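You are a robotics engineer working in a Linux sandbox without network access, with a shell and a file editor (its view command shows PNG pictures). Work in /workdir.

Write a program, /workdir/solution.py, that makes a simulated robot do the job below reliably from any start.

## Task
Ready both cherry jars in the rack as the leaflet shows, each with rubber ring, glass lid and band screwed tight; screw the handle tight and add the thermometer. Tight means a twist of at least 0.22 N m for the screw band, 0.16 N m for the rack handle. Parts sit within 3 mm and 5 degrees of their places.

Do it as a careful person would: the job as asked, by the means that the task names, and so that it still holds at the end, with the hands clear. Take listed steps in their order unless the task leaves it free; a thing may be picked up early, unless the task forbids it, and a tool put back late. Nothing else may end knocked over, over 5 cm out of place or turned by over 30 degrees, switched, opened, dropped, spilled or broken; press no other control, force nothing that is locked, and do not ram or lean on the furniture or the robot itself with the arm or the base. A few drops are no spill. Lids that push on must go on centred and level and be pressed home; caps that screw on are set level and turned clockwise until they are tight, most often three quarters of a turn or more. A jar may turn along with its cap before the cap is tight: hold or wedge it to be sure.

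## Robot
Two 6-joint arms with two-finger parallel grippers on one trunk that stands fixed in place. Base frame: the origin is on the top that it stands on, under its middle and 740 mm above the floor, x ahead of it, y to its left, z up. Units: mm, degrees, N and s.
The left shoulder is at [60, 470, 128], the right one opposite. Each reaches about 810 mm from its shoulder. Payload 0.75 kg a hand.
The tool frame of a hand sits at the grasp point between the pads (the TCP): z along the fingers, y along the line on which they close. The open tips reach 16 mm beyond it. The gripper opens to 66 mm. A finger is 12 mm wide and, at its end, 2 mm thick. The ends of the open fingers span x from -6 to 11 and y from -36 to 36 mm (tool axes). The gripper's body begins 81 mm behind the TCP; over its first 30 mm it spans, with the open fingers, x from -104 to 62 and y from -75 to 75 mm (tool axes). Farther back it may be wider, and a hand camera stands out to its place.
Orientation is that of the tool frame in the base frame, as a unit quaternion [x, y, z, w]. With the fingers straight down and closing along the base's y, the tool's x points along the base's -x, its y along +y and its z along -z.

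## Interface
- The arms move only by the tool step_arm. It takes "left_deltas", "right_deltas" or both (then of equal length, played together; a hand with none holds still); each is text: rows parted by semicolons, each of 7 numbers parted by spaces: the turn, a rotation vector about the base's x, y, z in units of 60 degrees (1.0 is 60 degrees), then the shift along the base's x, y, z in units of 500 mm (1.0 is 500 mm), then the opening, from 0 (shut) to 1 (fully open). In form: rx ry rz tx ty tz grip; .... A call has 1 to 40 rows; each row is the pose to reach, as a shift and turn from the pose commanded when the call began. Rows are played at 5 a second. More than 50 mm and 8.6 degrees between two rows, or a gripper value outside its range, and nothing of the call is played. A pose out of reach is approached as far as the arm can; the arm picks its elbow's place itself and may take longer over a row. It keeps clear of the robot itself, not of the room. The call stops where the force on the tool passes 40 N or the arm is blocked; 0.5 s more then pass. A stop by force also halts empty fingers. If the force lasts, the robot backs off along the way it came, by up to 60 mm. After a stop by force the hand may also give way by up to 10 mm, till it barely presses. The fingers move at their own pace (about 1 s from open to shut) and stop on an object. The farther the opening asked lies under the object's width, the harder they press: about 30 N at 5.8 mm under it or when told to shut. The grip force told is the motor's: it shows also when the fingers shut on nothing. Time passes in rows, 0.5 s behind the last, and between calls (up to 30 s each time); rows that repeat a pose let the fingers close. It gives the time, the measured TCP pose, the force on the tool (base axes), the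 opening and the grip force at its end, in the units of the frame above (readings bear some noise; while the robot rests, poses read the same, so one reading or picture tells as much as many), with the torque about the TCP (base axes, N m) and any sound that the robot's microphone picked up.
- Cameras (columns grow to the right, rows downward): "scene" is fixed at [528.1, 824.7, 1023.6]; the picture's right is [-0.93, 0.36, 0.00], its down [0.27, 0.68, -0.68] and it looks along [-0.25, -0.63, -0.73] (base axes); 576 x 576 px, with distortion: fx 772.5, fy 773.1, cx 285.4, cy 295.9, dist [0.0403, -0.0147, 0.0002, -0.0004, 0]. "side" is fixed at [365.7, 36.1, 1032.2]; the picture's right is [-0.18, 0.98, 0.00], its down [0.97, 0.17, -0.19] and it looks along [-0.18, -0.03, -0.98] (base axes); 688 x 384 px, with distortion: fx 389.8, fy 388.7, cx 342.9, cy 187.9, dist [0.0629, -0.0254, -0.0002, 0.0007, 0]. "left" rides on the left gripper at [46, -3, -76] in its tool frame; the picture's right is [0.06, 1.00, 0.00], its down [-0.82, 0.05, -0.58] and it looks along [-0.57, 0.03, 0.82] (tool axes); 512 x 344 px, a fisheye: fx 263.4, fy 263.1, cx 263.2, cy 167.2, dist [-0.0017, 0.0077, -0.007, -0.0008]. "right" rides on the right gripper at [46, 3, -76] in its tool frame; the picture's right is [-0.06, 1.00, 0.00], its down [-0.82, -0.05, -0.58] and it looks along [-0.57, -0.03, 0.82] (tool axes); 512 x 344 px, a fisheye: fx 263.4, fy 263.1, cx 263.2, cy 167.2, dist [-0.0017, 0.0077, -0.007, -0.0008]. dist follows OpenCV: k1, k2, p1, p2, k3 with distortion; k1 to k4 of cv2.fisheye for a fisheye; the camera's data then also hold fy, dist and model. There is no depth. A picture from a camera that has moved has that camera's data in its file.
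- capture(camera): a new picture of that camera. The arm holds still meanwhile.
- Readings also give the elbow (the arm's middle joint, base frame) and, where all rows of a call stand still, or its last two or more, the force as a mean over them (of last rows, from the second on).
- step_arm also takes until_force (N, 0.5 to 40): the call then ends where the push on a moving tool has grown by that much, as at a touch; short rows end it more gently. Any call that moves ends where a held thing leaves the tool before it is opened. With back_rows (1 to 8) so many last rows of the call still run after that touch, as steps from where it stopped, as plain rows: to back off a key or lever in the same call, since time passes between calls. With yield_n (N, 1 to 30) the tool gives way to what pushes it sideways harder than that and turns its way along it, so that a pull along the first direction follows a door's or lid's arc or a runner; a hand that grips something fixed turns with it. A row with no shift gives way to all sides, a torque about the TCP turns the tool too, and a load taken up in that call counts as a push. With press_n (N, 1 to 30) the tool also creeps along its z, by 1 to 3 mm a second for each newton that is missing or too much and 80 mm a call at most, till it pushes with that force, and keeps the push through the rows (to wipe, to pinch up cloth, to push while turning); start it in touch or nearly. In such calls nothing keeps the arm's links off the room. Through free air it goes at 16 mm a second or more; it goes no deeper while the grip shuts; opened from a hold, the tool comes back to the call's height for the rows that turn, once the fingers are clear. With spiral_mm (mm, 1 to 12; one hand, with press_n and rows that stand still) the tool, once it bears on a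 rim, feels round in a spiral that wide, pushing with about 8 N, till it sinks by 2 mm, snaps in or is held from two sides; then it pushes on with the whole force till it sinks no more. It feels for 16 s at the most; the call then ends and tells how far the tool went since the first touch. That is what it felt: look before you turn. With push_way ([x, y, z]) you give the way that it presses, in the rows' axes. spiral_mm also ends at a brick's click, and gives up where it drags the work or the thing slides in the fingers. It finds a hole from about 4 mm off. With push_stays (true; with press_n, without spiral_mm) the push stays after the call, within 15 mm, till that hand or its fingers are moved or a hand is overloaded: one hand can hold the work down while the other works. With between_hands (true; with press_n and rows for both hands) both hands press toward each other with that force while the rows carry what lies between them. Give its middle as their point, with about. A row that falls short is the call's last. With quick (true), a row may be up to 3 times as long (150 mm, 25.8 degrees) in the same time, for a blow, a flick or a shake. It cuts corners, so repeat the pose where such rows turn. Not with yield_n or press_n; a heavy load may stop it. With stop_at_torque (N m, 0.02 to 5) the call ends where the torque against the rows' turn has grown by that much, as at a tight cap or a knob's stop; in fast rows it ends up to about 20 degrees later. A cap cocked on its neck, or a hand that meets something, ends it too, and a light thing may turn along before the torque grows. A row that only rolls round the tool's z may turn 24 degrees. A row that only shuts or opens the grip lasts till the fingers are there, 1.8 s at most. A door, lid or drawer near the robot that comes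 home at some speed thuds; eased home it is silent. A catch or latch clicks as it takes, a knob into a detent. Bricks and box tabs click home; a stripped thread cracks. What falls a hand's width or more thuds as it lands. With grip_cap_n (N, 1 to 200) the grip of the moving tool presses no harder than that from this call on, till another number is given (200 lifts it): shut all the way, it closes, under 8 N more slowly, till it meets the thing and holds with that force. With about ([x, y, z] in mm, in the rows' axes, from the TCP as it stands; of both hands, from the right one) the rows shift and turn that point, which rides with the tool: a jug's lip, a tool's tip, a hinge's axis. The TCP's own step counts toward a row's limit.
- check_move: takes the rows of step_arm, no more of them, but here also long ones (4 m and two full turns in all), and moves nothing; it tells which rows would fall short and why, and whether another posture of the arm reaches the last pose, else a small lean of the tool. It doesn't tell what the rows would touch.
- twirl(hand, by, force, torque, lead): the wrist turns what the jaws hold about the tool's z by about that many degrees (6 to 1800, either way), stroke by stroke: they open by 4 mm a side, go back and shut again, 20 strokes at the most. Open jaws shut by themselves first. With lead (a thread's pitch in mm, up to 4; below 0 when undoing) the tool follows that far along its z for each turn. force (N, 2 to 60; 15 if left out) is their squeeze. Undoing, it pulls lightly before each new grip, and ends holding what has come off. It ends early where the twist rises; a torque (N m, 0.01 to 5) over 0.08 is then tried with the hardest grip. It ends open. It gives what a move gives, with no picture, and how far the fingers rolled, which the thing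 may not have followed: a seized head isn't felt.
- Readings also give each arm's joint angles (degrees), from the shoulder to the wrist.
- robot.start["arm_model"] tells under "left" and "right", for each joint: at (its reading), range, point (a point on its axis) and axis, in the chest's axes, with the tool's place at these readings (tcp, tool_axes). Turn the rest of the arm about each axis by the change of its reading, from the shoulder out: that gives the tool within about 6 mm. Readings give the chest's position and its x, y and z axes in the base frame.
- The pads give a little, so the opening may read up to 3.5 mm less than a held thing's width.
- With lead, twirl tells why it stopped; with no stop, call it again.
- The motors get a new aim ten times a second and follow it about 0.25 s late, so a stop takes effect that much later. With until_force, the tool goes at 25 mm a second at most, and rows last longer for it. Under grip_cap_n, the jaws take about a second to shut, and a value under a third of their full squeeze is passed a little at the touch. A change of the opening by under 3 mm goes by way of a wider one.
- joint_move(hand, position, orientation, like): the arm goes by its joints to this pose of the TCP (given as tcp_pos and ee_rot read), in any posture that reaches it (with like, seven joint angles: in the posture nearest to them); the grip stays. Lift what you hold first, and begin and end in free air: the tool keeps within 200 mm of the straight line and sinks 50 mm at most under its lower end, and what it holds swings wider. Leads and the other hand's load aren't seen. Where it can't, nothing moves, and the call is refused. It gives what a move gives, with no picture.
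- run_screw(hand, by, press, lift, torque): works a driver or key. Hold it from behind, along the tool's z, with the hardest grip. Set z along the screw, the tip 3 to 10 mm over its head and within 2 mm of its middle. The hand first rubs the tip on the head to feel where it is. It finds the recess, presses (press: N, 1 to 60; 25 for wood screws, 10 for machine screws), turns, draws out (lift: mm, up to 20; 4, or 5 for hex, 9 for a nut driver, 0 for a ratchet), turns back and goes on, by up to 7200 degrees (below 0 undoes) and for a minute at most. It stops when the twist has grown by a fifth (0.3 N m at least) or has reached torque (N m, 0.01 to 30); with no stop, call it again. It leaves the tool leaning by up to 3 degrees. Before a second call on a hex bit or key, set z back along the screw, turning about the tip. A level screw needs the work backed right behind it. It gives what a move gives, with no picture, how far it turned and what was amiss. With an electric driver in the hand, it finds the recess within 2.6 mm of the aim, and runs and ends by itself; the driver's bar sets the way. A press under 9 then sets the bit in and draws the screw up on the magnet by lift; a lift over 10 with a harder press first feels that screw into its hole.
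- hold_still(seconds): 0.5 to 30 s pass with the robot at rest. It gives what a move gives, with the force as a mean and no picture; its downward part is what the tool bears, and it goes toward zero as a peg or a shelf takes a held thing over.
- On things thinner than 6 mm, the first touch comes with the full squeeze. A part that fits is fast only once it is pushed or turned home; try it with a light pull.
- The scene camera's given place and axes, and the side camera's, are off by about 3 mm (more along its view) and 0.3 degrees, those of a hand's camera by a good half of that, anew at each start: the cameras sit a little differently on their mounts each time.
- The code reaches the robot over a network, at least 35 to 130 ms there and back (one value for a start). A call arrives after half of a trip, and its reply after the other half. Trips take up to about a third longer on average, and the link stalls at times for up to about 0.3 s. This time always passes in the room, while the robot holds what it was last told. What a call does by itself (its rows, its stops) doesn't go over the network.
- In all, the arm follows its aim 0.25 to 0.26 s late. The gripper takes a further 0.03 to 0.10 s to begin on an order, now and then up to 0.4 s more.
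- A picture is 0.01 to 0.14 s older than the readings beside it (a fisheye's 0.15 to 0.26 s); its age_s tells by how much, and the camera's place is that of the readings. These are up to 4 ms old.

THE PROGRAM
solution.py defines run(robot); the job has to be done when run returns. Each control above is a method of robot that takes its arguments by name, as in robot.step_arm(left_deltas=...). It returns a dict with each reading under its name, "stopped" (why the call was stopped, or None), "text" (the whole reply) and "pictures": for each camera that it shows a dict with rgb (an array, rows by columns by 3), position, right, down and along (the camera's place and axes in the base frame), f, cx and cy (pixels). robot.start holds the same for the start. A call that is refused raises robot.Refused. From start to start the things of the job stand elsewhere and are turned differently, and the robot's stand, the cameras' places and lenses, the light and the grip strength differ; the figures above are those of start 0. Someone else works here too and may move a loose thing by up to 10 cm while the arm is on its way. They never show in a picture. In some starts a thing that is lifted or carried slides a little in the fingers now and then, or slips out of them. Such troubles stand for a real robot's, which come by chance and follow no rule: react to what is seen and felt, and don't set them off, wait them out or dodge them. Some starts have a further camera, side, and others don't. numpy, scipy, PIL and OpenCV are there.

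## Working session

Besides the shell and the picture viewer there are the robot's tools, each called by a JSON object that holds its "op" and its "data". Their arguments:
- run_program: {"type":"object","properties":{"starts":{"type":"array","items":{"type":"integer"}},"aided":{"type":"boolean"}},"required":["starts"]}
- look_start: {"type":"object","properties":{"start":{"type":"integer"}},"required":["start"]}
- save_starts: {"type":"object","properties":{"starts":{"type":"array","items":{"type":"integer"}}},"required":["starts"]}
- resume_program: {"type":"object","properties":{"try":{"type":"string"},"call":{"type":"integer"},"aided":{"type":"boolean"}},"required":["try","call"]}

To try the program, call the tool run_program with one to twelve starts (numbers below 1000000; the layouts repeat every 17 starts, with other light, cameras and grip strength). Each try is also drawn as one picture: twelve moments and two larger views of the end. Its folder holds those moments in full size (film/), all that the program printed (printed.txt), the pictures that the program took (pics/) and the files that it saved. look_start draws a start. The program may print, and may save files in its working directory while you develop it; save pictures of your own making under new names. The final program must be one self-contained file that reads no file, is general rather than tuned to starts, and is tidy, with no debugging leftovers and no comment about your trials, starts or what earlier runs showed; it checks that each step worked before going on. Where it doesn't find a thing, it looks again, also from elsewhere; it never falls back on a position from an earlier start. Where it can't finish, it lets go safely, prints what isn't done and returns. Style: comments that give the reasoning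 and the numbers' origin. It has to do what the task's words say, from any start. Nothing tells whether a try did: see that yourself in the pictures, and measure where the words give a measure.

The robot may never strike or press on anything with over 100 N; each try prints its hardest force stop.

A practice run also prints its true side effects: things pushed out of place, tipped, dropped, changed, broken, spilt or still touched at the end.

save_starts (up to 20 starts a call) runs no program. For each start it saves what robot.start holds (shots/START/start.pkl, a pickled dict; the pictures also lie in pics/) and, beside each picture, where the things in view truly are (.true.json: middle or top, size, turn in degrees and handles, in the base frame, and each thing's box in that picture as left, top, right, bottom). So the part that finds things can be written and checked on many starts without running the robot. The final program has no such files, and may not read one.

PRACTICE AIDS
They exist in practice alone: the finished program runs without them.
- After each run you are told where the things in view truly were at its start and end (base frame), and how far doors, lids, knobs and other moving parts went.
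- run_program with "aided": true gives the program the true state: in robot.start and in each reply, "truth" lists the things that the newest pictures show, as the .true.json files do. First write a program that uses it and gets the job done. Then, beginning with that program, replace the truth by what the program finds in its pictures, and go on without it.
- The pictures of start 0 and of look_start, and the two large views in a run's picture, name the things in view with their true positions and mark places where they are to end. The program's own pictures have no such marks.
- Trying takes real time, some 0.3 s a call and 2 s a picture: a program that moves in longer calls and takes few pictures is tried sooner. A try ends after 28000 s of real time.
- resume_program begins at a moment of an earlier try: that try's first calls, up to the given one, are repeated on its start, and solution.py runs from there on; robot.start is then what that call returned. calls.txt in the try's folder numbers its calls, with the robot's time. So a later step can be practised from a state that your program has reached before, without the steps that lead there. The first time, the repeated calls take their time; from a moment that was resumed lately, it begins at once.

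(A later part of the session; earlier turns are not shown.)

```bash
cd /workdir; ls; wc -l src/*.py; cat dev/build.sh; cat src/a_head.py src/b_arm.py
```

```text
__pycache__
dev
pics
runs
shots
solution.py
src
src_old_1420
src_old_1730
src_old_1830
src_old_1915
start0
v
   103 src/a_head.py
   308 src/b_arm.py
   124 src/c_view.py
   107 src/d_calib.py
    44 src/dev_log.py
   198 src/e_parts.py
   154 src/f_plan.py
   266 src/g_place.py
   434 src/h_job.py
    69 src/x1.py
    42 src/x10.py
    22 src/x11.py
    29 src/x2.py
    24 src/x2b.py
    50 src/x3.py
    50 src/x4.py
    58 src/x5.py
    30 src/x6.py
    27 src/x7.py
    39 src/x8.py
    25 src/x9.py
    19 src/z_devrun.py
  2222 total
#!/bin/bash
cd /workdir && cat src/{a_head,b_arm,c_view,d_calib,e_parts,f_plan,dev_log,g_place,h_job,${1:-z_devrun}}.py > solution.py && python3 -m py_compile solution.py
"""Load the boiler rack as its leaflet shows.

Leaflet order: both jars into the cups, a rubber ring on each, a glass lid on each, a band
screwed onto each, the handle screwed onto the stud, the thermometer into its tube.

The parts fit with about 1 mm of play while the arms' readings are several degrees off. So
each arm first calibrates itself on the drain holes of the empty rack. After that, every part
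and its place are measured in the picture of the hand that joins them, where the remaining
errors of the arm cancel.

Units: mm, radians, N and s; base frame unless a comment says otherwise. Sizes of parts and
fingers were measured in hand camera pictures.
"""
from collections import namedtuple
from itertools import combinations, product

import cv2
import numpy as np
from scipy.ndimage import map_coordinates
from scipy.spatial.transform import Rotation

DEG = np.pi / 180
UP = np.array([0.0, 0.0, 1.0])


class Trouble(Exception):
    """A step did not work out."""


# ---------------------------------------------------------------- geometry

def spin(vector):
    """Rotation matrix of a rotation vector."""
    return cv2.Rodrigues(np.asarray(vector, float))[0]


def turn_of(matrix):
    """Rotation vector of a rotation matrix."""
    return Rotation.from_matrix(matrix).as_rotvec()


def nearest_rotation(matrix):
    u, _, vt = np.linalg.svd(matrix)
    return u @ vt


def unit(v):
    return v / np.linalg.norm(v, axis=-1, keepdims=True)


def wrap(angle):
    return (angle + np.pi) % (2 * np.pi) - np.pi


def bearing(v):
    return np.arctan2(v[1], v[0])


def flat(angle):
    """Level unit vector with this bearing."""
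    return np.array([np.cos(angle), np.sin(angle), 0.0])


def at_height(p, z):
    return np.array([p[0], p[1], z], float)


def apart(a, b):
    """Distance in plan."""
    return float(np.hypot(a[0] - b[0], a[1] - b[1]))


def angle_between(a, b):
    return float(np.arctan2(np.linalg.norm(np.cross(a, b)), np.dot(a, b)))


def swing(a, b):
    """Smallest rotation that takes the unit vector a to b."""
    normal = np.cross(a, b)
    return spin(normal / max(np.linalg.norm(normal), 1e-9) * angle_between(a, b))


def pointing(heading, lean=0.0, bank=0.0):
    """Tool axes with the fingers down, the camera looking toward `heading`, and the
    fingertips tipped that way by `lean` and to the left by `bank`."""
    c, s = np.cos(lean), np.sin(lean)
    return spin(UP * heading) @ spin([bank, 0, 0]) @ np.array([[-c, 0, s], [0, 1, 0], [-s, 0, -c]])


def heading_of(axes):
    return bearing(axes[:, 1]) - np.pi / 2


def lean_of(axes):
    return np.arcsin(axes[:, 2] @ flat(heading_of(axes)))


def eased(rows):
    """Shares of the way done after each row, setting off and ending gently."""
    count = int(1.4 * rows) + 1
    t = np.arange(1, count + 1) / count
    return t - 0.4 * np.sin(2 * np.pi * t) / (2 * np.pi)


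# ---------------------------------------------------------------- arms

JOINTS = [0, 1, 3, 4, 5, 6]   # of the seven readings, the third is no joint
LOADED = [1, 2, 4]            # shoulder, elbow and wrist bear the arm's weight
FULL_OPEN = 66.0
TIP = 16.0                    # the fingertips reach this far beyond the TCP
STRETCHED = 606.0             # shoulder to wrist, two links of equal length
REACH = 587.0                 # work is planned within this; the arm gets unruly 6 mm beyond it
SPARE = 6.0
ROLL_LIMIT = 158 * DEG        # forearm and wrist roll 175 degrees; keep some for corrections
# From commands against readings in free air: a joint starts to move only once its command
# leads it by its play, which grows with its load, and its load drags it off the command.
PLAY = np.array([0.16, 0.5, 0.48, 0.14, 0.2, 0.18]) * DEG
PLAY_PER_NM = np.array([0, 0.1, 0, 0, 0, 0]) * DEG
DRAG_PER_NM = np.array([0, 0.22, 0.1, 0, 0.5, 0]) * DEG
# Joint errors that are not worth a move: each is about 0.3 mm at the fingertips.
NEGLIGIBLE = np.array([0.03, 0.05, 0.04, 0.08, 0.07, 0.3]) * DEG
# Friction alone reads as up to 5 N upward while the hand sinks; more means that it bears on something.
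BEARING = 7.0
# Spread of an arm's 15 unknown errors: the zeros of six joints, the sag of shoulder, elbow
# and wrist per N m, the shift (mm) and turn of the camera on its mount.
ERROR_SPREAD = np.r_[np.array([2, 2, 2, 5, 3, 3, 0.1, 0.15, 0.4]) * DEG, [2.5] * 3, [0.2 * DEG] * 3]


class Arm:
    """One arm: where it truly is, and how to get it to a pose in spite of friction."""

    def __init__(self, robot, side):
        self.robot, self.side = robot, side
        start = robot.start
        model = start["arm_model"][side]
        chest = np.array(start["chest position"])
        self.zero = np.array(model["at"])[JOINTS] * DEG
        self.axes0 = unit(np.array(model["axis"], float)[JOINTS])
        self.points0 = np.array(model["point"])[JOINTS] + chest
        self.tcp0 = np.array(model["tcp"]) + chest
        self.tool0 = nearest_rotation(np.array(model["tool_axes"]).T)
        self.shoulder = self.points0[1]
        self.hand_length = np.linalg.norm(self.tcp0 - self.points0[4])
        self.sign = 1 if self.shoulder[1] > 0 else -1
        # The camera's mount as the task gives it; calibration finds how it sits today.
        picture = start["pictures"][side]
        given = np.array([picture["right"], picture["down"], picture["along"]]).T
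        self.mount = np.array([46.5, -2.8 * self.sign, -76.2])
        self.mount_axes = nearest_rotation(self.tool0.T @ given)
        self.errors = np.zeros(15)
        self.lead = np.zeros(6)     # where each command stands in its joint's play, -1 to 1
        self.asked_opening = FULL_OPEN
        self.load = None            # the part in the fingers, in the tool frame
        self.origin = None          # that part where it was taken, and the tool's axes there
        self.holding = False        # whether the fingers are round a jar's body
        self.read(start)

    def chain(self, q):
        """TCP, tool axes, joint axes and points on them, at these joint angles."""
        turn, shift, axes, points = np.eye(3), np.zeros(3), [], []
        for axis, point, angle in zip(self.axes0, self.points0, q - self.zero):
            axes.append(turn @ axis)
            points.append(turn @ point + shift)
            step = spin(axis * angle)
            shift = shift + turn @ (point - step @ point)
            turn = turn @ step
        return turn @ self.tcp0 + shift, turn @ self.tool0, np.array(axes), np.array(points)

    def miss(self, q, p, axes):
        """How far the pose (p, axes) lies from the one at q, and the Jacobian there."""
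        p0, axes0, joint_axes, points = self.chain(q)
        jacobian = np.vstack([np.cross(joint_axes, p0 - points).T, joint_axes.T])
        return np.r_[p - p0, turn_of(axes @ axes0.T)], jacobian

    def read(self, reply):
        """Take over a reply. Joint angles and TCP pose are both rounded, so merge them."""
        side = self.side
        q = np.array(reply[side + "_joint angles"])[JOINTS] * DEG
        error, jacobian = self.miss(q, np.array(reply[side + "_tcp_pos"]),
                                    Rotation.from_quat(reply[side + "_ee_rot"]).as_matrix())
        weight = 1 / np.array([0.1] * 3 + [0.06 * DEG] * 3)
        self.q = q + np.linalg.lstsq(np.vstack([jacobian * weight[:, None], np.eye(6) / (0.04 * DEG)]),
                                     np.r_[error * weight, np.zeros(6)], rcond=None)[0]
        self.opening = reply[side + "_opening"]
        self.force = np.array(reply[side + "_contact_force"])
        self.torque = np.array(reply[side + "_wrist_torque"])

    def weights(self, q):
        """The arm's weight on shoulder, elbow and wrist (N m), from rough masses (kg) at
        elbow, wrist and hand. The fitted factors that go with it make up for their errors."""
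        _, _, axes, points = self.chain(q)
        places, masses = points[[2, 4, 5]], np.array([0.7, 0.5, 0.65])
        result = np.zeros(6)
        for k, joint in enumerate(LOADED):
            result[joint] = axes[joint] @ np.cross(masses[k:] @ (places[k:] - points[joint]), -0.00981 * UP)
        return result

    def bend(self, q, errors):
        """True joint angles less the read ones: wrong zeros, and sag under the arm's weight."""
        result = errors[:6].copy()
        result[LOADED] += errors[6:9] * self.weights(q)[LOADED]
        return result

    def play_at(self, q):
        return PLAY + PLAY_PER_NM * abs(self.weights(q))

    def command(self, q, lead):
        """The joint angles to ask for, so that the arm stands at q with this lead."""
        return q + lead * self.play_at(q) - DRAG_PER_NM * self.weights(q)

    def pose(self, q=None, errors=None):
        """True TCP and tool axes."""
        q = self.q if q is None else q
        return self.chain(q + self.bend(q, self.errors if errors is None else errors))[:2]

    def camera(self, q=None, errors=None):
        """True place and axes of the hand camera."""
        errors = self.errors if errors is None else errors
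        p, axes = self.pose(q, errors)
        return p + axes @ (self.mount + errors[9:12]), axes @ self.mount_axes @ spin(errors[12:])

    def roll_for(self, p, axes):
        """Wrist roll that this pose needs; none when the camera looks away from the shoulder."""
        return wrap(heading_of(axes) - bearing(p - self.shoulder))

    def ceiling(self, p, axes, spare=0.0):
        """Greatest height that the TCP reaches over p with these axes."""
        wrist = p - self.hand_length * axes[:, 2]
        rise = np.sqrt(max((REACH + spare) ** 2 - apart(wrist, self.shoulder) ** 2, 0))
        return self.shoulder[2] + rise + self.hand_length * axes[2, 2]

    def forearm(self, p, axes):
        """The wrist's place and the forearm's direction (elbow up) for this pose."""
        to_wrist = p - self.hand_length * axes[:, 2] - self.shoulder
        slope = np.arcsin(unit(to_wrist)[2]) - np.arccos(min(np.linalg.norm(to_wrist) / STRETCHED, 1))
        return self.shoulder + to_wrist, np.cos(slope) * flat(bearing(to_wrist)) + np.sin(slope) * UP

    def reaches(self, p, axes, spare=0.0):
        wrist, forearm = self.forearm(p, axes)
        # Nearer than 140 mm, the hand would stand on the arm's own foot.
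        if np.linalg.norm(wrist - self.shoulder) > REACH + spare + 0.5 or apart(wrist, self.shoulder) < 140 - spare:
            return False
        hinge = np.cross(forearm, axes[:, 2])
        rolls = angle_between(hinge, flat(bearing(wrist - self.shoulder) + np.pi / 2)), angle_between(hinge, axes[:, 1])
        # The wrist bends 126 degrees at most, and must not come straight.
        return max(rolls) < ROLL_LIMIT and 18 * DEG < angle_between(forearm, axes[:, 2]) < 120 * DEG

    def joints_for(self, p, axes, near):
        """Joint readings, next to those `near`, at which the tool truly has this pose."""
        q = near.copy()
        for _ in range(40):
            error, jacobian = self.miss(q + self.bend(q, self.errors), p, axes)
            step = np.linalg.solve(jacobian, error)
            q += step * min(1, 0.4 / max(abs(step).max(), 1e-9))
            if abs(step).max() < 1e-4:
                return q
        raise Trouble("a pose is out of the %s arm's reach" % self.side)

    def call(self, rows, **options):
        """One step_arm call; rows are (rotation vector, shift) from the commanded pose."""
        grip = self.asked_opening / FULL_OPEN
        text = ";".join(" ".join("%.6f" % v for v in (*(turn / (60 * DEG)), *(shift / 500), grip))
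                        for turn, shift in rows)
        try:
            reply = self.robot.step_arm(**{self.side + "_deltas": text}, **options)
        except self.robot.Refused as refusal:
            raise Trouble("a move of the %s arm was refused: %s" % (self.side, refusal))
        self.read(reply)
        if reply["stopped"]:
            self.lead = np.zeros(6)
            raise Trouble("the %s arm was stopped: %s" % (self.side, reply["stopped"]))

    def send(self, commands):
        """Go through these joint commands, one a row; the first is the one that stands now."""
        poses = [self.chain(commands[0])[:2]]
        for a, b in zip(commands, commands[1:]):
            p, axes = self.chain(b)[:2]
            # A row may be 50 mm and 8.6 degrees long.
            size = max(np.linalg.norm(p - poses[-1][0]) / 46, np.linalg.norm(turn_of(axes @ poses[-1][1].T)) / (8 * DEG))
            poses += [self.chain(q)[:2] for q in np.linspace(a, b, int(size) + 2)[1:]]
        # Short calls keep each one's turn under half a circle, where it is unambiguous.
        for k in range(0, len(poses) - 1, 21):
            p0, axes0 = poses[k]
            self.call([(turn_of(axes @ axes0.T), p - p0) for p, axes in poses[k + 1:k + 22]])

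    def play(self, path):
        """Run through these joint readings, one a row. Where a joint turns round, its
        command first jumps across the play, so that the tool keeps to the path."""
        begin, lead, expected, way = self.q, self.lead, self.q, np.zeros(6)
        commands = [self.command(begin, lead)]
        for q in path:
            moves = abs(q - expected) > NEGLIGIBLE
            way = np.where(moves, np.sign(q - expected), way)
            lead = np.where(moves, way * np.maximum(1, way * lead), lead)
            expected = np.where(moves, q, expected)
            commands.append(self.command(expected, lead))
        self.send(commands)
        # A joint that has moved stands at the edge of its play; one that stuck needs more lead.
        moved = (way != 0) & (abs(self.q - begin) > 1.5 * NEGLIGIBLE)
        self.lead = np.where(moved, way, np.clip(lead + (expected - self.q) / self.play_at(self.q), -2.5, 2.5))

    def nudge(self, step, lead=None):
        """Add a small step to the joints' commands, and set their lead if one is given. The
        step is spread over rows, since a joint that breaks loose under a jolt overshoots."""
        begin, lead = self.q, self.lead if lead is None else lead
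        self.send(np.linspace(self.command(begin, self.lead), self.command(begin + step, lead), 4))
        self.lead = np.clip(lead + (begin + step - self.q) / self.play_at(self.q), -2, 2)

    def follow(self, poses):
        """Run through these true poses, one a row."""
        path = [self.q]
        for p, axes in poses:
            path.append(self.joints_for(p, axes, path[-1]))
        self.play(path[1:])

    def go(self, p, axes, pace=25.0):
        """Straight to a pose, about `pace` mm a row. It ends within some 2 mm."""
        p0, axes0 = self.pose()
        turn = turn_of(axes @ axes0.T)
        rows = max(np.linalg.norm(p - p0) / pace, np.linalg.norm(turn) / (6 * DEG))
        self.follow([(p0 + t * (p - p0), spin(t * turn) @ axes0) for t in eased(rows)])

    def where(self, point):
        """A point of the tool frame in the base frame."""
        p, axes = self.pose()
        return p + axes @ point

    def raised(self, p, axes, by):
        """A pose that much higher. Where the arm does not get that high with the same axes, it
        keeps its elbow as it is and tips the hand outward, by about 0.1 degrees a mm."""
        if p[2] + by < self.ceiling(p, axes):
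            return p + by * UP, axes
        hand, outward = self.hand_length * axes[:, 2], unit(p - self.hand_length * axes[:, 2] - self.shoulder)
        arc = UP - outward * outward[2]
        return p + by * UP, swing(unit(hand), unit(hand + by * (UP - arc * hand[2] / (arc @ hand)))) @ axes

    def rise(self, by, pace=12.0):
        self.go(*self.raised(*self.pose(), by), pace)

    def descent(self, point):
        """Joint steps that let a point of the tool down by 1 mm, and the wrist's steps that
        shift it by 1 mm along x and y."""
        _, _, axes, points = self.chain(self.q)
        jacobian = np.vstack([np.cross(axes, self.where(point) - points).T, axes.T])
        fall = np.linalg.solve(jacobian, np.r_[-UP, 0, 0, 0])
        # Tiny steps of the shoulder come in jerks. Under a forearm that is about level, it can rest.
        if unit(points[4] - points[2])[2] > -np.sin(8 * DEG):
            fall = np.zeros(6)
            fall[2:5] = np.linalg.solve(jacobian[:3, 2:5], -UP)
        steer = np.zeros((6, 2))
        steer[3:5] = np.linalg.pinv(jacobian[:2, 3:5])
        return fall, steer

    def lower(self, point, goal, gate=0.0, slack=0.7):
        """Let a point of the tool down onto `goal` in short steps; False if it bears on something
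        before that. The wrist, which has the least play, steers: at `gate` mm over the goal the
        point is to be within `slack` mm of the plumb line. Below that, what it has entered guides it."""
        patience = 8
        for count in range(50):
            miss = goal - self.where(point)
            left, off = -miss[2], np.hypot(*miss[:2])
            dbg('   lower', -miss, self.force, self.lead)
            if left < 0.6:
                return True
            fall, steer = self.descent(point)
            if count and self.force[2] > BEARING:
                self.nudge(-2 * fall)
                return False
            down = min(2.2 + 0.15 * abs(left - gate), 4, 0.75 * left + 0.4)
            if -0.5 < left - gate < 4 and off > slack and patience:
                down, patience = 0.3, patience - 1
            sideways = 0.75 * min(1, 3 / max(off, 1e-6)) * miss[:2] * (left > gate - 1 and off > 0.4 * slack)
            # At the outset, take up most of the play of a shoulder or elbow that has to turn round.
            turning = (fall * self.lead < 0) & np.isin(np.arange(6), (1, 2)) & (count == 0)
            self.nudge(down * fall + steer @ sideways, np.where(turning, 0.5 * np.sign(fall), self.lead))
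        return False

    def seek(self):
        """Press down lightly and feel round in a spiral, until the held part sinks into its place."""
        try:
            self.call([(np.zeros(3), np.zeros(3))] * 2, press_n=6, spiral_mm=5, push_way=[0, 0, -1])
        except Trouble as t:
            dbg('seek', t)
        self.lead = np.zeros(6)

    def grip(self, opening, **options):
        self.asked_opening = float(np.clip(opening, 0, FULL_OPEN))
        self.call([(np.zeros(3), np.zeros(3))] * 2, **options)

    def rest(self, rows=1):
        self.call([(np.zeros(3), np.zeros(3))] * rows)

    def twist(self, readings=1):
        """Clockwise torque that the fingers put on what they hold. One reading is 0.03 N m off."""
        torques = [self.torque]
        for _ in range(readings - 1):
            self.rest()
            torques.append(self.torque)
        return -np.mean(torques, axis=0) @ self.chain(self.q)[1][:, 2]

    def wind(self, point, angle, goal):
        """Turn the hand clockwise about the plumb line through a point of the tool. Friction lets
        that point stray, so draw it halfway to `goal`, but not down while it bears on something."""
        (p, axes), centre, turn = self.pose(), self.where(point), spin(-angle * UP)
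        pull = np.clip(0.5 * (goal - centre), (-1, -1, 0 if self.force[2] > BEARING else -1.5), 1)
        self.nudge(self.joints_for(centre + pull + turn @ (p - centre), turn @ axes, self.q) - self.q)

    def look(self):
        # The picture is up to 0.26 s older than the readings, so come to rest first.
        self.rest(3)
        return View(self.robot.capture(camera=self.side)["pictures"][self.side], self)
```

```bash
cd /workdir; cat src/c_view.py src/d_calib.py
```

```text
# ---------------------------------------------------------------- pictures

# Colour mixes (R, G, B) in which a part stands out from the grey table and the wood.
CHANNELS = {"green": (-1, 1, 0), "orange": (1, -1.3, 0), "yellow": (0.5, 0.5, -1),
            "red": (1, -0.6, -0.4), "bright": (0.33, 0.34, 0.33)}


class View:
    """A picture of a hand camera, with the arm's state when it was taken."""

    def __init__(self, picture, arm):
        self.arm, self.q = arm, arm.q.copy()
        self.opening = arm.opening
        self.focal = np.array([picture["f"], picture["fy"]])
        self.centre = np.array([picture["cx"], picture["cy"]])
        self.dist = np.array(picture["dist"])[:4]
        self.shape = picture["rgb"].shape[:2]
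        self.channels = {}
        self.place()
        # The table is grey: scaling by it takes out the light's colour and strength.
        rgb = picture["rgb"].astype(np.float32)
        top = rgb.max(2)
        grey = self.clear & (top > 60) & (top - rgb.min(2) < 0.2 * top)
        self.rgb = rgb * (150 / np.median(rgb[grey], axis=0) if grey.sum() > 500 else 1)

    def place(self):
        """Set the camera's pose from the arm's calibration, and mask the fingers."""
        self.p, self.axes = self.arm.camera(self.q)
        self.tcp, self.tool = self.arm.pose(self.q)
        hidden = np.zeros(self.shape, np.uint8)
        # A finger's outline (tool frame; y from its pad outward), back to the picture's edge.
        outline = np.array([[19, 90, -24], [18, 20, -24], [9, 2, 15], [9, 0, 15], [-1, 0, 15],
                            [-14, 0, -60], [-14, 0, -110], [-14, 90, -110]], float)
        outline = np.vstack([np.linspace(a, b, 6) for a, b in zip(outline, outline[1:])])
        for side in (-1, 1):
            points = (outline + [0, self.opening / 2, 0]) * [1, side, 1]
            cv2.fillPoly(hidden, [np.int32(np.round(self.project(self.tcp + points @ self.tool.T)))], 1)
        self.clear = cv2.dilate(hidden, np.ones((7, 7), np.uint8)) == 0

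    def stretch(self, angle):
        """The fisheye's image radius per unit of angle from its axis."""
        k, square = self.dist, angle * angle
        return 1 + square * (k[0] + square * (k[1] + square * (k[2] + square * k[3])))

    def project(self, points, pose=None):
        p, axes = pose or (self.p, self.axes)
        v = (points - p) @ axes
        radius = np.hypot(v[..., 0], v[..., 1]) + 1e-9
        angle = np.minimum(np.arctan2(radius, v[..., 2]), 1.5)
        return v[..., :2] * (angle * self.stretch(angle) / radius)[..., None] * self.focal + self.centre

    def on_plane(self, pixels, z):
        """Where the rays of these pixels meet the level plane at height z."""
        xy = (pixels - self.centre) / self.focal
        radius = np.linalg.norm(xy, axis=-1) + 1e-9
        angle = radius
        for _ in range(5):
            angle = radius / self.stretch(angle)
        rays = np.concatenate([xy * (np.sin(angle) / radius)[..., None], np.cos(angle)[..., None]], -1) @ self.axes.T
        return self.p + rays * ((z - self.p[2]) / np.minimum(rays[..., 2], -1e-3))[..., None]

    def channel(self, name):
        if name not in self.channels:
            self.channels[name] = cv2.GaussianBlur(np.float32(self.rgb @ CHANNELS[name]), (0, 0), 0.8)
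        return self.channels[name]

    def sample(self, name, pixels):
        return map_coordinates(self.channel(name), [pixels[..., 1], pixels[..., 0]], order=1, mode="nearest")

    def shows(self, pixels, fingers=False):
        """Which of these pixels lie in the picture, and beside the fingers unless those are meant."""
        height, width = self.shape
        u, v = np.round(pixels[..., 0]).astype(int), np.round(pixels[..., 1]).astype(int)
        inside = (u > 2) & (u < width - 3) & (v > 2) & (v < height - 3)
        return inside if fingers else inside & self.clear[np.clip(v, 0, height - 1), np.clip(u, 0, width - 1)]

    def edges(self, name, pixels, normals, window, sign):
        """Steepest fall (sign 1), rise (-1) or either (0) of a channel within `window` pixels
        along each normal: its offset, and its slope per pixel (0 where there is none)."""
        steps = np.arange(-window - 0.5, window + 0.75, 0.5)
        profile = self.sample(name, pixels[:, None] + steps[:, None] * normals[:, None])
        slope = profile[:, :-2] - profile[:, 2:]
        slope = slope * sign if sign else abs(slope)
        k = np.clip(slope.argmax(1), 1, slope.shape[1] - 2)
        before, peak, after = (slope[np.arange(len(k)), k + i] for i in (-1, 0, 1))
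        offset = steps[k + 1] + 0.25 * (before - after) / np.minimum(before - 2 * peak + after, -1e-6)
        real = (peak >= before) & (peak >= after)
        return np.where(real, offset, 0), np.where(real, peak, 0)

    def across(self, points, tangents):
        """Pixels of points on a line, and the line's normals in the picture."""
        pixels = self.project(points)
        along = unit(self.project(points + 0.1 * tangents) - pixels)
        return pixels, np.stack([along[:, 1], -along[:, 0]], 1)

    def dark_spots(self):
        """Middles of the small, round, dark spots."""
        grey = self.channel("bright")
        around = cv2.morphologyEx(grey, cv2.MORPH_CLOSE, cv2.getStructuringElement(cv2.MORPH_ELLIPSE, (19, 19)))
        darkness = 1 - (grey + 4) / (around + 4)
        _, labels, stats, middles = cv2.connectedComponentsWithStats(np.uint8(darkness > 0.33))
        spots = []
        for label, (x, y, w, h, area) in enumerate(stats):
            corners = np.array([[x, y], [x + w, y + h], [x + w, y], [x, y + h]])
            if 4 <= area <= 260 and area > 0.58 * w * h and max(w, h) <= 2.3 * min(w, h) and self.shows(corners).all():
                box = np.s_[y - 2:y + h + 2, x - 2:x + w + 2]
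                weight = np.clip(darkness[box] - 0.15, 0, None) * cv2.dilate(np.uint8(labels[box] == label), None)
                weight = np.minimum(weight, 0.8 * weight.max())
                spots.append([(weight * grid).sum() / weight.sum() for grid in np.mgrid[box][::-1]])
        return np.array(spots).reshape(-1, 2)


def solve_robustly(residuals, x, prior, spread, rounds=3):
    """Gauss-Newton with a Gaussian prior. Residuals come in standard deviations; large ones
    count little (Cauchy weights). Gives the solution and its covariance."""
    for _ in range(rounds):
        r = residuals(x)
        jacobian = np.stack([(residuals(x + step) - r) / 1e-4 for step in np.diag(spread * 1e-4)], 1)
        weight = 1 / (1 + (r / 2) ** 2)
        normal = jacobian.T @ (jacobian * weight[:, None]) + np.eye(len(x))
        x = x - spread * np.linalg.solve(normal, jacobian.T @ (weight * r) + (x - prior) / spread)
    return x, np.linalg.inv(normal) * np.outer(spread, spread)


# ---------------------------------------------------------------- rack and calibration

# The rack's own frame: x along it, the origin under the stud.
RACK_FLOOR = 8.0
CUP_SPACING = 66.0
# Seven drain holes in each cup: one in the middle and six on a circle.
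HOLES = np.array([[side * CUP_SPACING, 0, RACK_FLOOR] + radius * flat(k * 60 * DEG)
                  for side in (1, -1) for k, radius in enumerate([0] + [18.15] * 6)])


def on_rack(rack, points):
    """Points of the rack's frame in the base frame; rack is (x, y, bearing)."""
    return np.asarray(points, float) @ spin(UP * rack[2]).T + at_height(rack, 0)


def holes_near(view, rack, reach):
    """Match the view's dark spots to holes that lie within `reach` mm of where `rack` puts them:
    (holes' numbers, their pixels, their common offset), or None."""
    pixels = view.dark_spots()
    offsets = (view.on_plane(pixels, RACK_FLOOR)[:, None] - on_rack(rack, HOLES))[..., :2] @ [1, 1j]
    best = max(offsets[abs(offsets) < reach], key=lambda offset: np.exp(-abs(offsets - offset) ** 2 / 4).sum(), default=None)
    if best is None:
        return None
    spots, numbers = np.nonzero(abs(offsets - best) < 2.5)
    mean = offsets[spots, numbers].mean()
    return (numbers, pixels[spots], np.array([mean.real, mean.imag, 0])) if len(spots) >= 5 else None


def match_holes(view, known=None):
    """Find the rack by its holes, wherever it stands: (rack, holes' numbers, their pixels).
    Both ends look alike: the rack is taken to point the same way as the `known` one."""
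    pixels = view.dark_spots()
    spots = view.on_plane(pixels, RACK_FLOOR)[:, :2] @ [1, 1j]
    model = HOLES[:, :2] @ [1, 1j]
    best, found = 7.5, None   # more than one cup's worth of holes
    # Try each pair of spots as the cups' middles; an uncalibrated camera misjudges size by 15 %.
    for i, j in zip(*np.nonzero(np.triu(abs(abs(spots[:, None] - spots) / (2 * CUP_SPACING) - 1) < 0.15))):
        scale = (spots[i] - spots[j]) / (2 * CUP_SPACING)
        if known is not None and np.cos(np.angle(scale) - known[2]) < 0:
            scale = -scale
        middle = (spots[i] + spots[j]) / 2
        gaps = abs((middle + scale * model)[:, None] - spots)
        score = np.exp(-(gaps.min(1) / 3.5) ** 2).sum()
        if score > best:
            numbers = np.nonzero(gaps.min(1) < 4)[0]
            best = score
            found = np.array([middle.real, middle.imag, np.angle(scale)]), numbers, pixels[gaps.argmin(1)[numbers]]
    return found


def finger_lines():
    """Points and tangents (tool frame) on three edges of each fully open finger."""
    half = FULL_OPEN / 2
    lines = [((-2, half, 10), (-8.6, half, -28), 16), ((6.5, half, 15), (1.5, half, 15), 5),
             ((9.7, half + 3.8, 11), (15.4, half + 16.7, -17.8), 16)]
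    points = [np.linspace(a, b, n) * [1, side, 1] for a, b, n in lines for side in (1, -1)]
    return np.vstack(points), np.vstack([np.tile(unit(p[-1] - p[0]), (len(p), 1)) for p in points])


def fit_mount(arm, views):
    """How the camera is shifted on its mount, from the outline of the open fingers."""
    points, tangents = finger_lines()
    for window in (12, 6, 3, 2):
        seen = []
        for view in views:
            view.place()
            world = view.tcp + points @ view.tool.T
            pixels, normals = view.across(world, tangents @ view.tool.T)
            offset, slope = view.edges("bright", pixels, normals, window, 0)
            keep = slope > 12
            seen.append((view, world[keep], (pixels + offset[:, None] * normals)[keep], normals[keep]))
        now = arm.errors[9:12].copy()

        def residuals(shift):
            return np.hstack([((view.project(world - view.tool @ (shift - now)) - pixels) * normals).sum(1)
                              for view, world, pixels, normals in seen]) / (0.2 * window)

        arm.errors[9:12] = solve_robustly(residuals, now, np.zeros(3), ERROR_SPREAD[9:12])[0]
    return arm.errors[9:12].copy()


def calibrate(arms, mounts, sightings, rack):
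    """Fit the arms' errors and the rack's place to all sightings of its holes.
    Gives the rack and the mean pixel error of each sighting."""
    prior = np.r_[np.hstack([np.r_[np.zeros(9), mounts.get(arm, np.zeros(3)), np.zeros(3)] for arm in arms]), rack]
    spread = np.r_[np.tile(np.r_[ERROR_SPREAD[:9], [0.4] * 3, ERROR_SPREAD[12:]], len(arms)), 50, 50, 0.3]
    known = {}

    def misses(x):
        holes = on_rack(x[-3:], HOLES)
        result = []
        for view, numbers, pixels in sightings:
            errors = x[15 * arms.index(view.arm):][:15]
            key = (id(view), errors.tobytes())
            if key not in known:
                known[key] = view.arm.camera(view.q, errors)
            result.append(view.project(holes[numbers], known[key]) - pixels)
        return result

    x = np.r_[np.hstack([arm.errors for arm in arms]), rack]
    for noise in (10, 2, 0.4):
        x = solve_robustly(lambda y: np.vstack(misses(y)).ravel() / noise, x, prior, spread, 2)[0]
    for k, arm in enumerate(arms):
        arm.errors = x[15 * k:15 * k + 15]
    return x[-3:], [np.linalg.norm(m, axis=1).mean() for m in misses(x)]
```

```bash
cd /workdir; cat src/e_parts.py
```

```text
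# ---------------------------------------------------------------- parts

# A cylindrical wall of a part, between two heights over its foot. Going outward across its
# outline, the colour channel falls (sign 1) or rises (-1) by at least `step` a pixel.
Wall = namedtuple("Wall", "radius low high bore channel sign step")
# face, tint: on this circle (radius, height) the colour's (R, G, B, 1) times tint is positive.
# rest: height of the foot where the part waits. pinch: the point of the pads (tool frame) that
# takes the part at the height `waist`, where it is `width` wide; squeeze: with so many newtons.
# seat: height of the foot in the rack. entry: how far over that it first meets what it goes
# onto or into; home: how far over it it has surely gone in; drop: where it is let go.
# hole: radius that one sees through. stem: further walls that show how a long part hangs.
Kind = namedtuple("Kind", "name count radius height walls face tint rest pinch waist width squeeze seat entry home drop hole stem",
                  defaults=[0] * 10 + [[]])

REDDISH = (1, -1.7, 0, 0)
ANY_COLOUR = (0, 0, 0, 1)
# The glass is too faint to measure, but the juice shows sharply through the neck's bore.
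JAR = Kind("jar", 2, 29, 106, [Wall(14.9, 91.5, 106, True, "bright", -1, 12)], (4, 98), REDDISH,
           rest=0, pinch=(3.5, 0, 8), waist=91, width=46.6, squeeze=200, seat=8, entry=20, home=7, drop=0.5)
# The fingertips meet the jar's collar when the ring is 3 mm over it.
RING = Kind("rubber ring", 2, 23.8, 3, [Wall(23.85, 0, 3, False, "orange", 1, 6), Wall(19.05, 0, 3, True, "orange", -1, 6)],
            (21, 2), REDDISH, rest=16.5, pinch=(4, 0, 12.5), waist=1.5, width=47, squeeze=20,
            seat=104.5, entry=10, home=9.5, drop=3.5, hole=19)
LID = Kind("glass lid", 2, 23.5, 12.5, [Wall(23.5, 11, 11, False, "green", 1, 1.5)], (15, 12), (-1.05, 1, 0, 0),
           rest=0, pinch=(4, 0, 12), waist=7, width=46.8, squeeze=20, seat=108, entry=7, home=5, drop=1, hole=24)
# The band's sides mirror the table, so only its flat top is used. What has to be screwed is
# pinched next to the wrist's axis, so that the heavy joints can rest while it turns.
BAND = Kind("screw band", 2, 26.7, 28.3, [Wall(26.5, 27.2, 27.2, False, "yellow", 1, 6), Wall(17.7, 28.3, 28.3, True, "yellow", -1, 6)],
            (21.5, 28), (0, 0.8, -1, 0), rest=0, pinch=(0.5, 0, 7), waist=22, width=53.4, squeeze=200,
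            seat=100.5, entry=20, home=7, drop=0.5, hole=17.7)
HANDLE = Kind("rack handle", 1, 15.5, 163, [Wall(15.45, 141, 161, False, "bright", -1, 8)], (8, 160), (-1, -1, -1, 270),
              rest=6, pinch=(0.5, 0, 4), waist=151, width=31, squeeze=200, seat=17, entry=7, home=4, drop=0,
              stem=[Wall(7.7, 0, 30, False, "bright", -1, 3), Wall(4.1, 30, 120, False, "bright", -1, 4)])
# The thermometer is taken deep in the fingers: a low hand reaches farther.
THERMOMETER = Kind("thermometer", 1, 7.7, 152, [Wall(7.7, 132, 151, False, "red", 1, 8)], (3, 150), REDDISH,
                   rest=6, pinch=(3, 0, -10), waist=142, width=13, squeeze=20, seat=8, entry=36, home=20, drop=1.5,
                   stem=[Wall(6, 0, 47, False, "bright", -1, 4), Wall(6.1, 47, 120, False, "bright", 1, 4)])
KINDS = JAR, RING, LID, BAND, HANDLE, THERMOMETER

# Marks on the rack: the dark mouth of the tube, the shaded side of the washer under the stud,
# and a jar with its ring on. Both of that jar's walls show through the lid as well.
TUBE = Kind("tube", 1, 9, 43.5, [Wall(6.75, 43.5, 43.5, True, "bright", -1, 10)], (3, 43.5), (-1, -1, -1, 200))
STUD = Kind("stud", 1, 9.2, 24, [Wall(9.2, 8, 11, False, "bright", -1, 4)], (3, 24), ANY_COLOUR)
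RINGED_JAR = JAR._replace(walls=[JAR.walls[0]._replace(step=6), Wall(23.7, 96.5, 99, False, "orange", 1, 2)], tint=ANY_COLOUR)

ROUND = np.array([flat(angle) for angle in np.arange(48) * 7.5 * DEG])


class Part:
    """A part's place: its foot and axis, and how much of its outline the pictures bore out."""

    def __init__(self, kind, foot, axis=UP, support=0.0):
        self.kind, self.foot, self.axis, self.support = kind, np.array(foot, float), axis, support

    def at(self, height):
        return self.foot + height * self.axis

    @property
    def top(self):
        return self.at(self.kind.height)

    @property
    def tilt(self):
        return angle_between(self.axis, UP)

    def into(self, p, axes):
        """The same part in the frame of a tool with this pose."""
        return Part(self.kind, (self.foot - p) @ axes, self.axis @ axes, self.support)

    def out_of(self, p, axes):
        return Part(self.kind, p + axes @ self.foot, axes @ self.axis, self.support)

    def hides(self, eye, points):
        """Which of these points the part hides from the eye, or nearly."""
        turn = swing(UP, self.axis)
        eye, rays = (eye - self.foot) @ turn, (points - eye) @ turn
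        cuts = eye + rays * (np.linspace(0, self.kind.height, 12)[:, None, None] - eye[2]) / rays[:, 2:]
        radii = np.hypot(cuts[..., 0], cuts[..., 1])
        return (radii.min(0) < self.kind.radius + 1.5) & (radii.max(0) > self.kind.hole - 1.5)


def outline(part, view, walls):
    """For each wall, points and tangents (part's frame) of the lines that bound it in this view."""
    eye = (view.p - part.foot) @ swing(UP, part.axis)
    distance = np.hypot(*eye[:2])
    for wall in walls:
        points = []
        for height, other in {(wall.high, wall.low), (wall.low, wall.high)}:
            rim = ROUND * wall.radius + height * UP
            if height == other:
                points.append(rim)
            elif wall.bore:   # the line of sight has to pass through the other rim as well
                beyond = eye + (rim - eye) * (other - eye[2]) / (height - eye[2])
                passes = np.hypot(beyond[:, 0], beyond[:, 1]) < wall.radius - 0.07 * abs(other - height)
                # Seen too much aslant, the lower rim drowns in reflections.
                points.append(rim[passes & ((other - height) * distance < 10.5 * (eye[2] - height))])
            elif height < other or wall not in part.kind.stem:
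                # The lower rim where the wall faces the eye, else the upper one.
                points.append(rim[(((eye - rim) * ROUND).sum(1) > 0) == (height < other)])
        points = np.vstack(points)
        tangents = np.cross(points, UP) / wall.radius
        if wall in part.kind.stem and distance > 2 * wall.radius:
            for side in (1, -1):
                flank = wall.radius * flat(bearing(eye) + side * np.arccos(wall.radius / distance))
                points = np.vstack([points, flank + np.linspace(wall.low, wall.high, 14)[1:-1, None] * UP])
                tangents = np.vstack([tangents, np.tile(-side * UP, (12, 1))])
        yield wall, points, tangents


def measure(guess, views, shift=(4, 4, 1.5), tilt=0.01 * DEG, walls=None, windows=(9, 4, 2, 2), behind=None):
    """Fit a part's outline to the edges in these views. `shift` (mm, at its top) and `tilt`
    tell how far the guess may be off; `windows` how many pixels to search, round by round.
    Edges `behind` a held part are left out."""
    kind = guess.kind
    spread = np.r_[shift, tilt, tilt]

    def moved(x):
        axis = spin(np.r_[x[3:], 0]) @ guess.axis
        return Part(kind, guess.top + x[:3] - kind.height * axis, axis)

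    def placed(part, points):
        return part.foot + points @ swing(UP, part.axis).T

    x = np.zeros(5)
    for window in windows:
        part, seen, expected = moved(x), [], 0
        for view in views:
            found = []
            for wall, points, tangents in outline(part, view, walls or kind.walls):
                world = placed(part, points)
                pixels, normals = view.across(world, placed(part, tangents) - part.foot)
                keep = view.shows(pixels) & ~(behind.hides(view.p, world) if behind else np.False_)
                offset, slope = view.edges(wall.channel, pixels, normals, window, wall.sign)
                expected += keep.sum()
                keep &= slope > wall.step
                found.append((points[keep], (pixels + offset[:, None] * normals)[keep], normals[keep]))
            seen.append((view, *(np.vstack(column) for column in zip(*found))))

        def misses(y):
            there = moved(y)
            return np.hstack([((view.project(placed(there, points)) - pixels) * normals).sum(1)
                              for view, points, pixels, normals in seen])

        # Neighbouring edge points share their errors, hence the generous half pixel.
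        x = solve_robustly(lambda y: misses(y) / (0.25 * window), x, np.zeros(5), spread, 2)[0]
    part = moved(x)
    # An outline that is mostly hidden proves little: ask for a third of a full circle.
    part.support = (abs(misses(x)) < 1).sum() / max(expected, 16 * len(views))
    return part


def has_colour(part, view):
    pixels = view.project(part.at(part.kind.face[1]) + part.kind.face[0] * ROUND @ swing(UP, part.axis).T)
    u, v = np.round(pixels[view.shows(pixels)]).astype(int).T
    return len(u) > 8 and np.median(view.rgb[v, u] @ part.kind.tint[:3]) + part.kind.tint[3] > 0


def spot(view, kind, area, rest=None):
    """The parts of this kind that the view shows in `area`, the clearest first."""
    # A ring that has been dropped may lie beside its board.
    rests = [rest] if rest is not None else [kind.rest] + [0] * (kind is RING)
    found = sorted((measure(guess, [view], windows=(4, 2, 2)) for rest in rests for guess in scan(view, kind, rest, area)
                    if has_colour(guess, view)), key=lambda part: -part.support)
    return [part for k, part in enumerate(found)
            if part.support > 0.6 and all(apart(part.foot, better.foot) > 20 for better in found[:k])]


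def across_ribs(view, ring):
    """Bearing at right angles to the two ribs that show through a waiting ring."""
    x, y = np.meshgrid(*[np.arange(-15.0, 15.5, 0.5)] * 2)
    gy, gx = np.gradient(view.sample("bright", view.project(ring.foot + np.dstack([x, y, np.full(x.shape, -1.0)]))))
    return np.angle((((gx + 1j * gy) ** 2)[np.hypot(x, y) < 14]).sum()) / 2


def scan(view, kind, rest, area):
    """Places in `area` (x0, y0, x1, y1) where the view shows something like the outline of a
    part whose foot is at height `rest`: a Hough transform on the planes of its rims."""
    pitch = 1.5
    grid = np.stack(np.meshgrid(np.arange(area[0], area[2], pitch), np.arange(area[1], area[3], pitch)), -1)
    score = np.zeros(grid.shape[:2], np.float32)
    for wall in kind.walls:
        reach = int(wall.radius / pitch) + 4
        dx, dy = np.meshgrid(*[np.arange(-reach, reach + 1) * pitch] * 2)
        distance = np.hypot(dx, dy) + 1e-6
        circle = np.exp(-((distance - wall.radius) / 2) ** 2)
        for height in {wall.low, wall.high}:
            pixels = view.project(np.dstack([grid, np.full(grid.shape[:2], rest + height)]))
            plan = cv2.remap(view.channel(wall.channel), np.float32(pixels), None, cv2.INTER_LINEAR)
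            gy, gx = np.gradient(plan)
            weight = -wall.sign * view.shows(pixels) / (np.hypot(gx, gy) + wall.step)
            for gradient, way in ((gx, dx), (gy, dy)):
                score += cv2.filter2D(np.float32(gradient * weight), -1, np.float32(circle * way / distance / circle.sum()),
                                      borderType=cv2.BORDER_CONSTANT) / len(kind.walls)
    peaks = np.argwhere((score > 0.2) & (score == cv2.dilate(score, np.ones((15, 15), np.uint8))))
    peaks = sorted(peaks, key=lambda peak: -score[tuple(peak)])[:12]
    return [Part(kind, at_height(grid[tuple(peak)], rest)) for peak in peaks]
```

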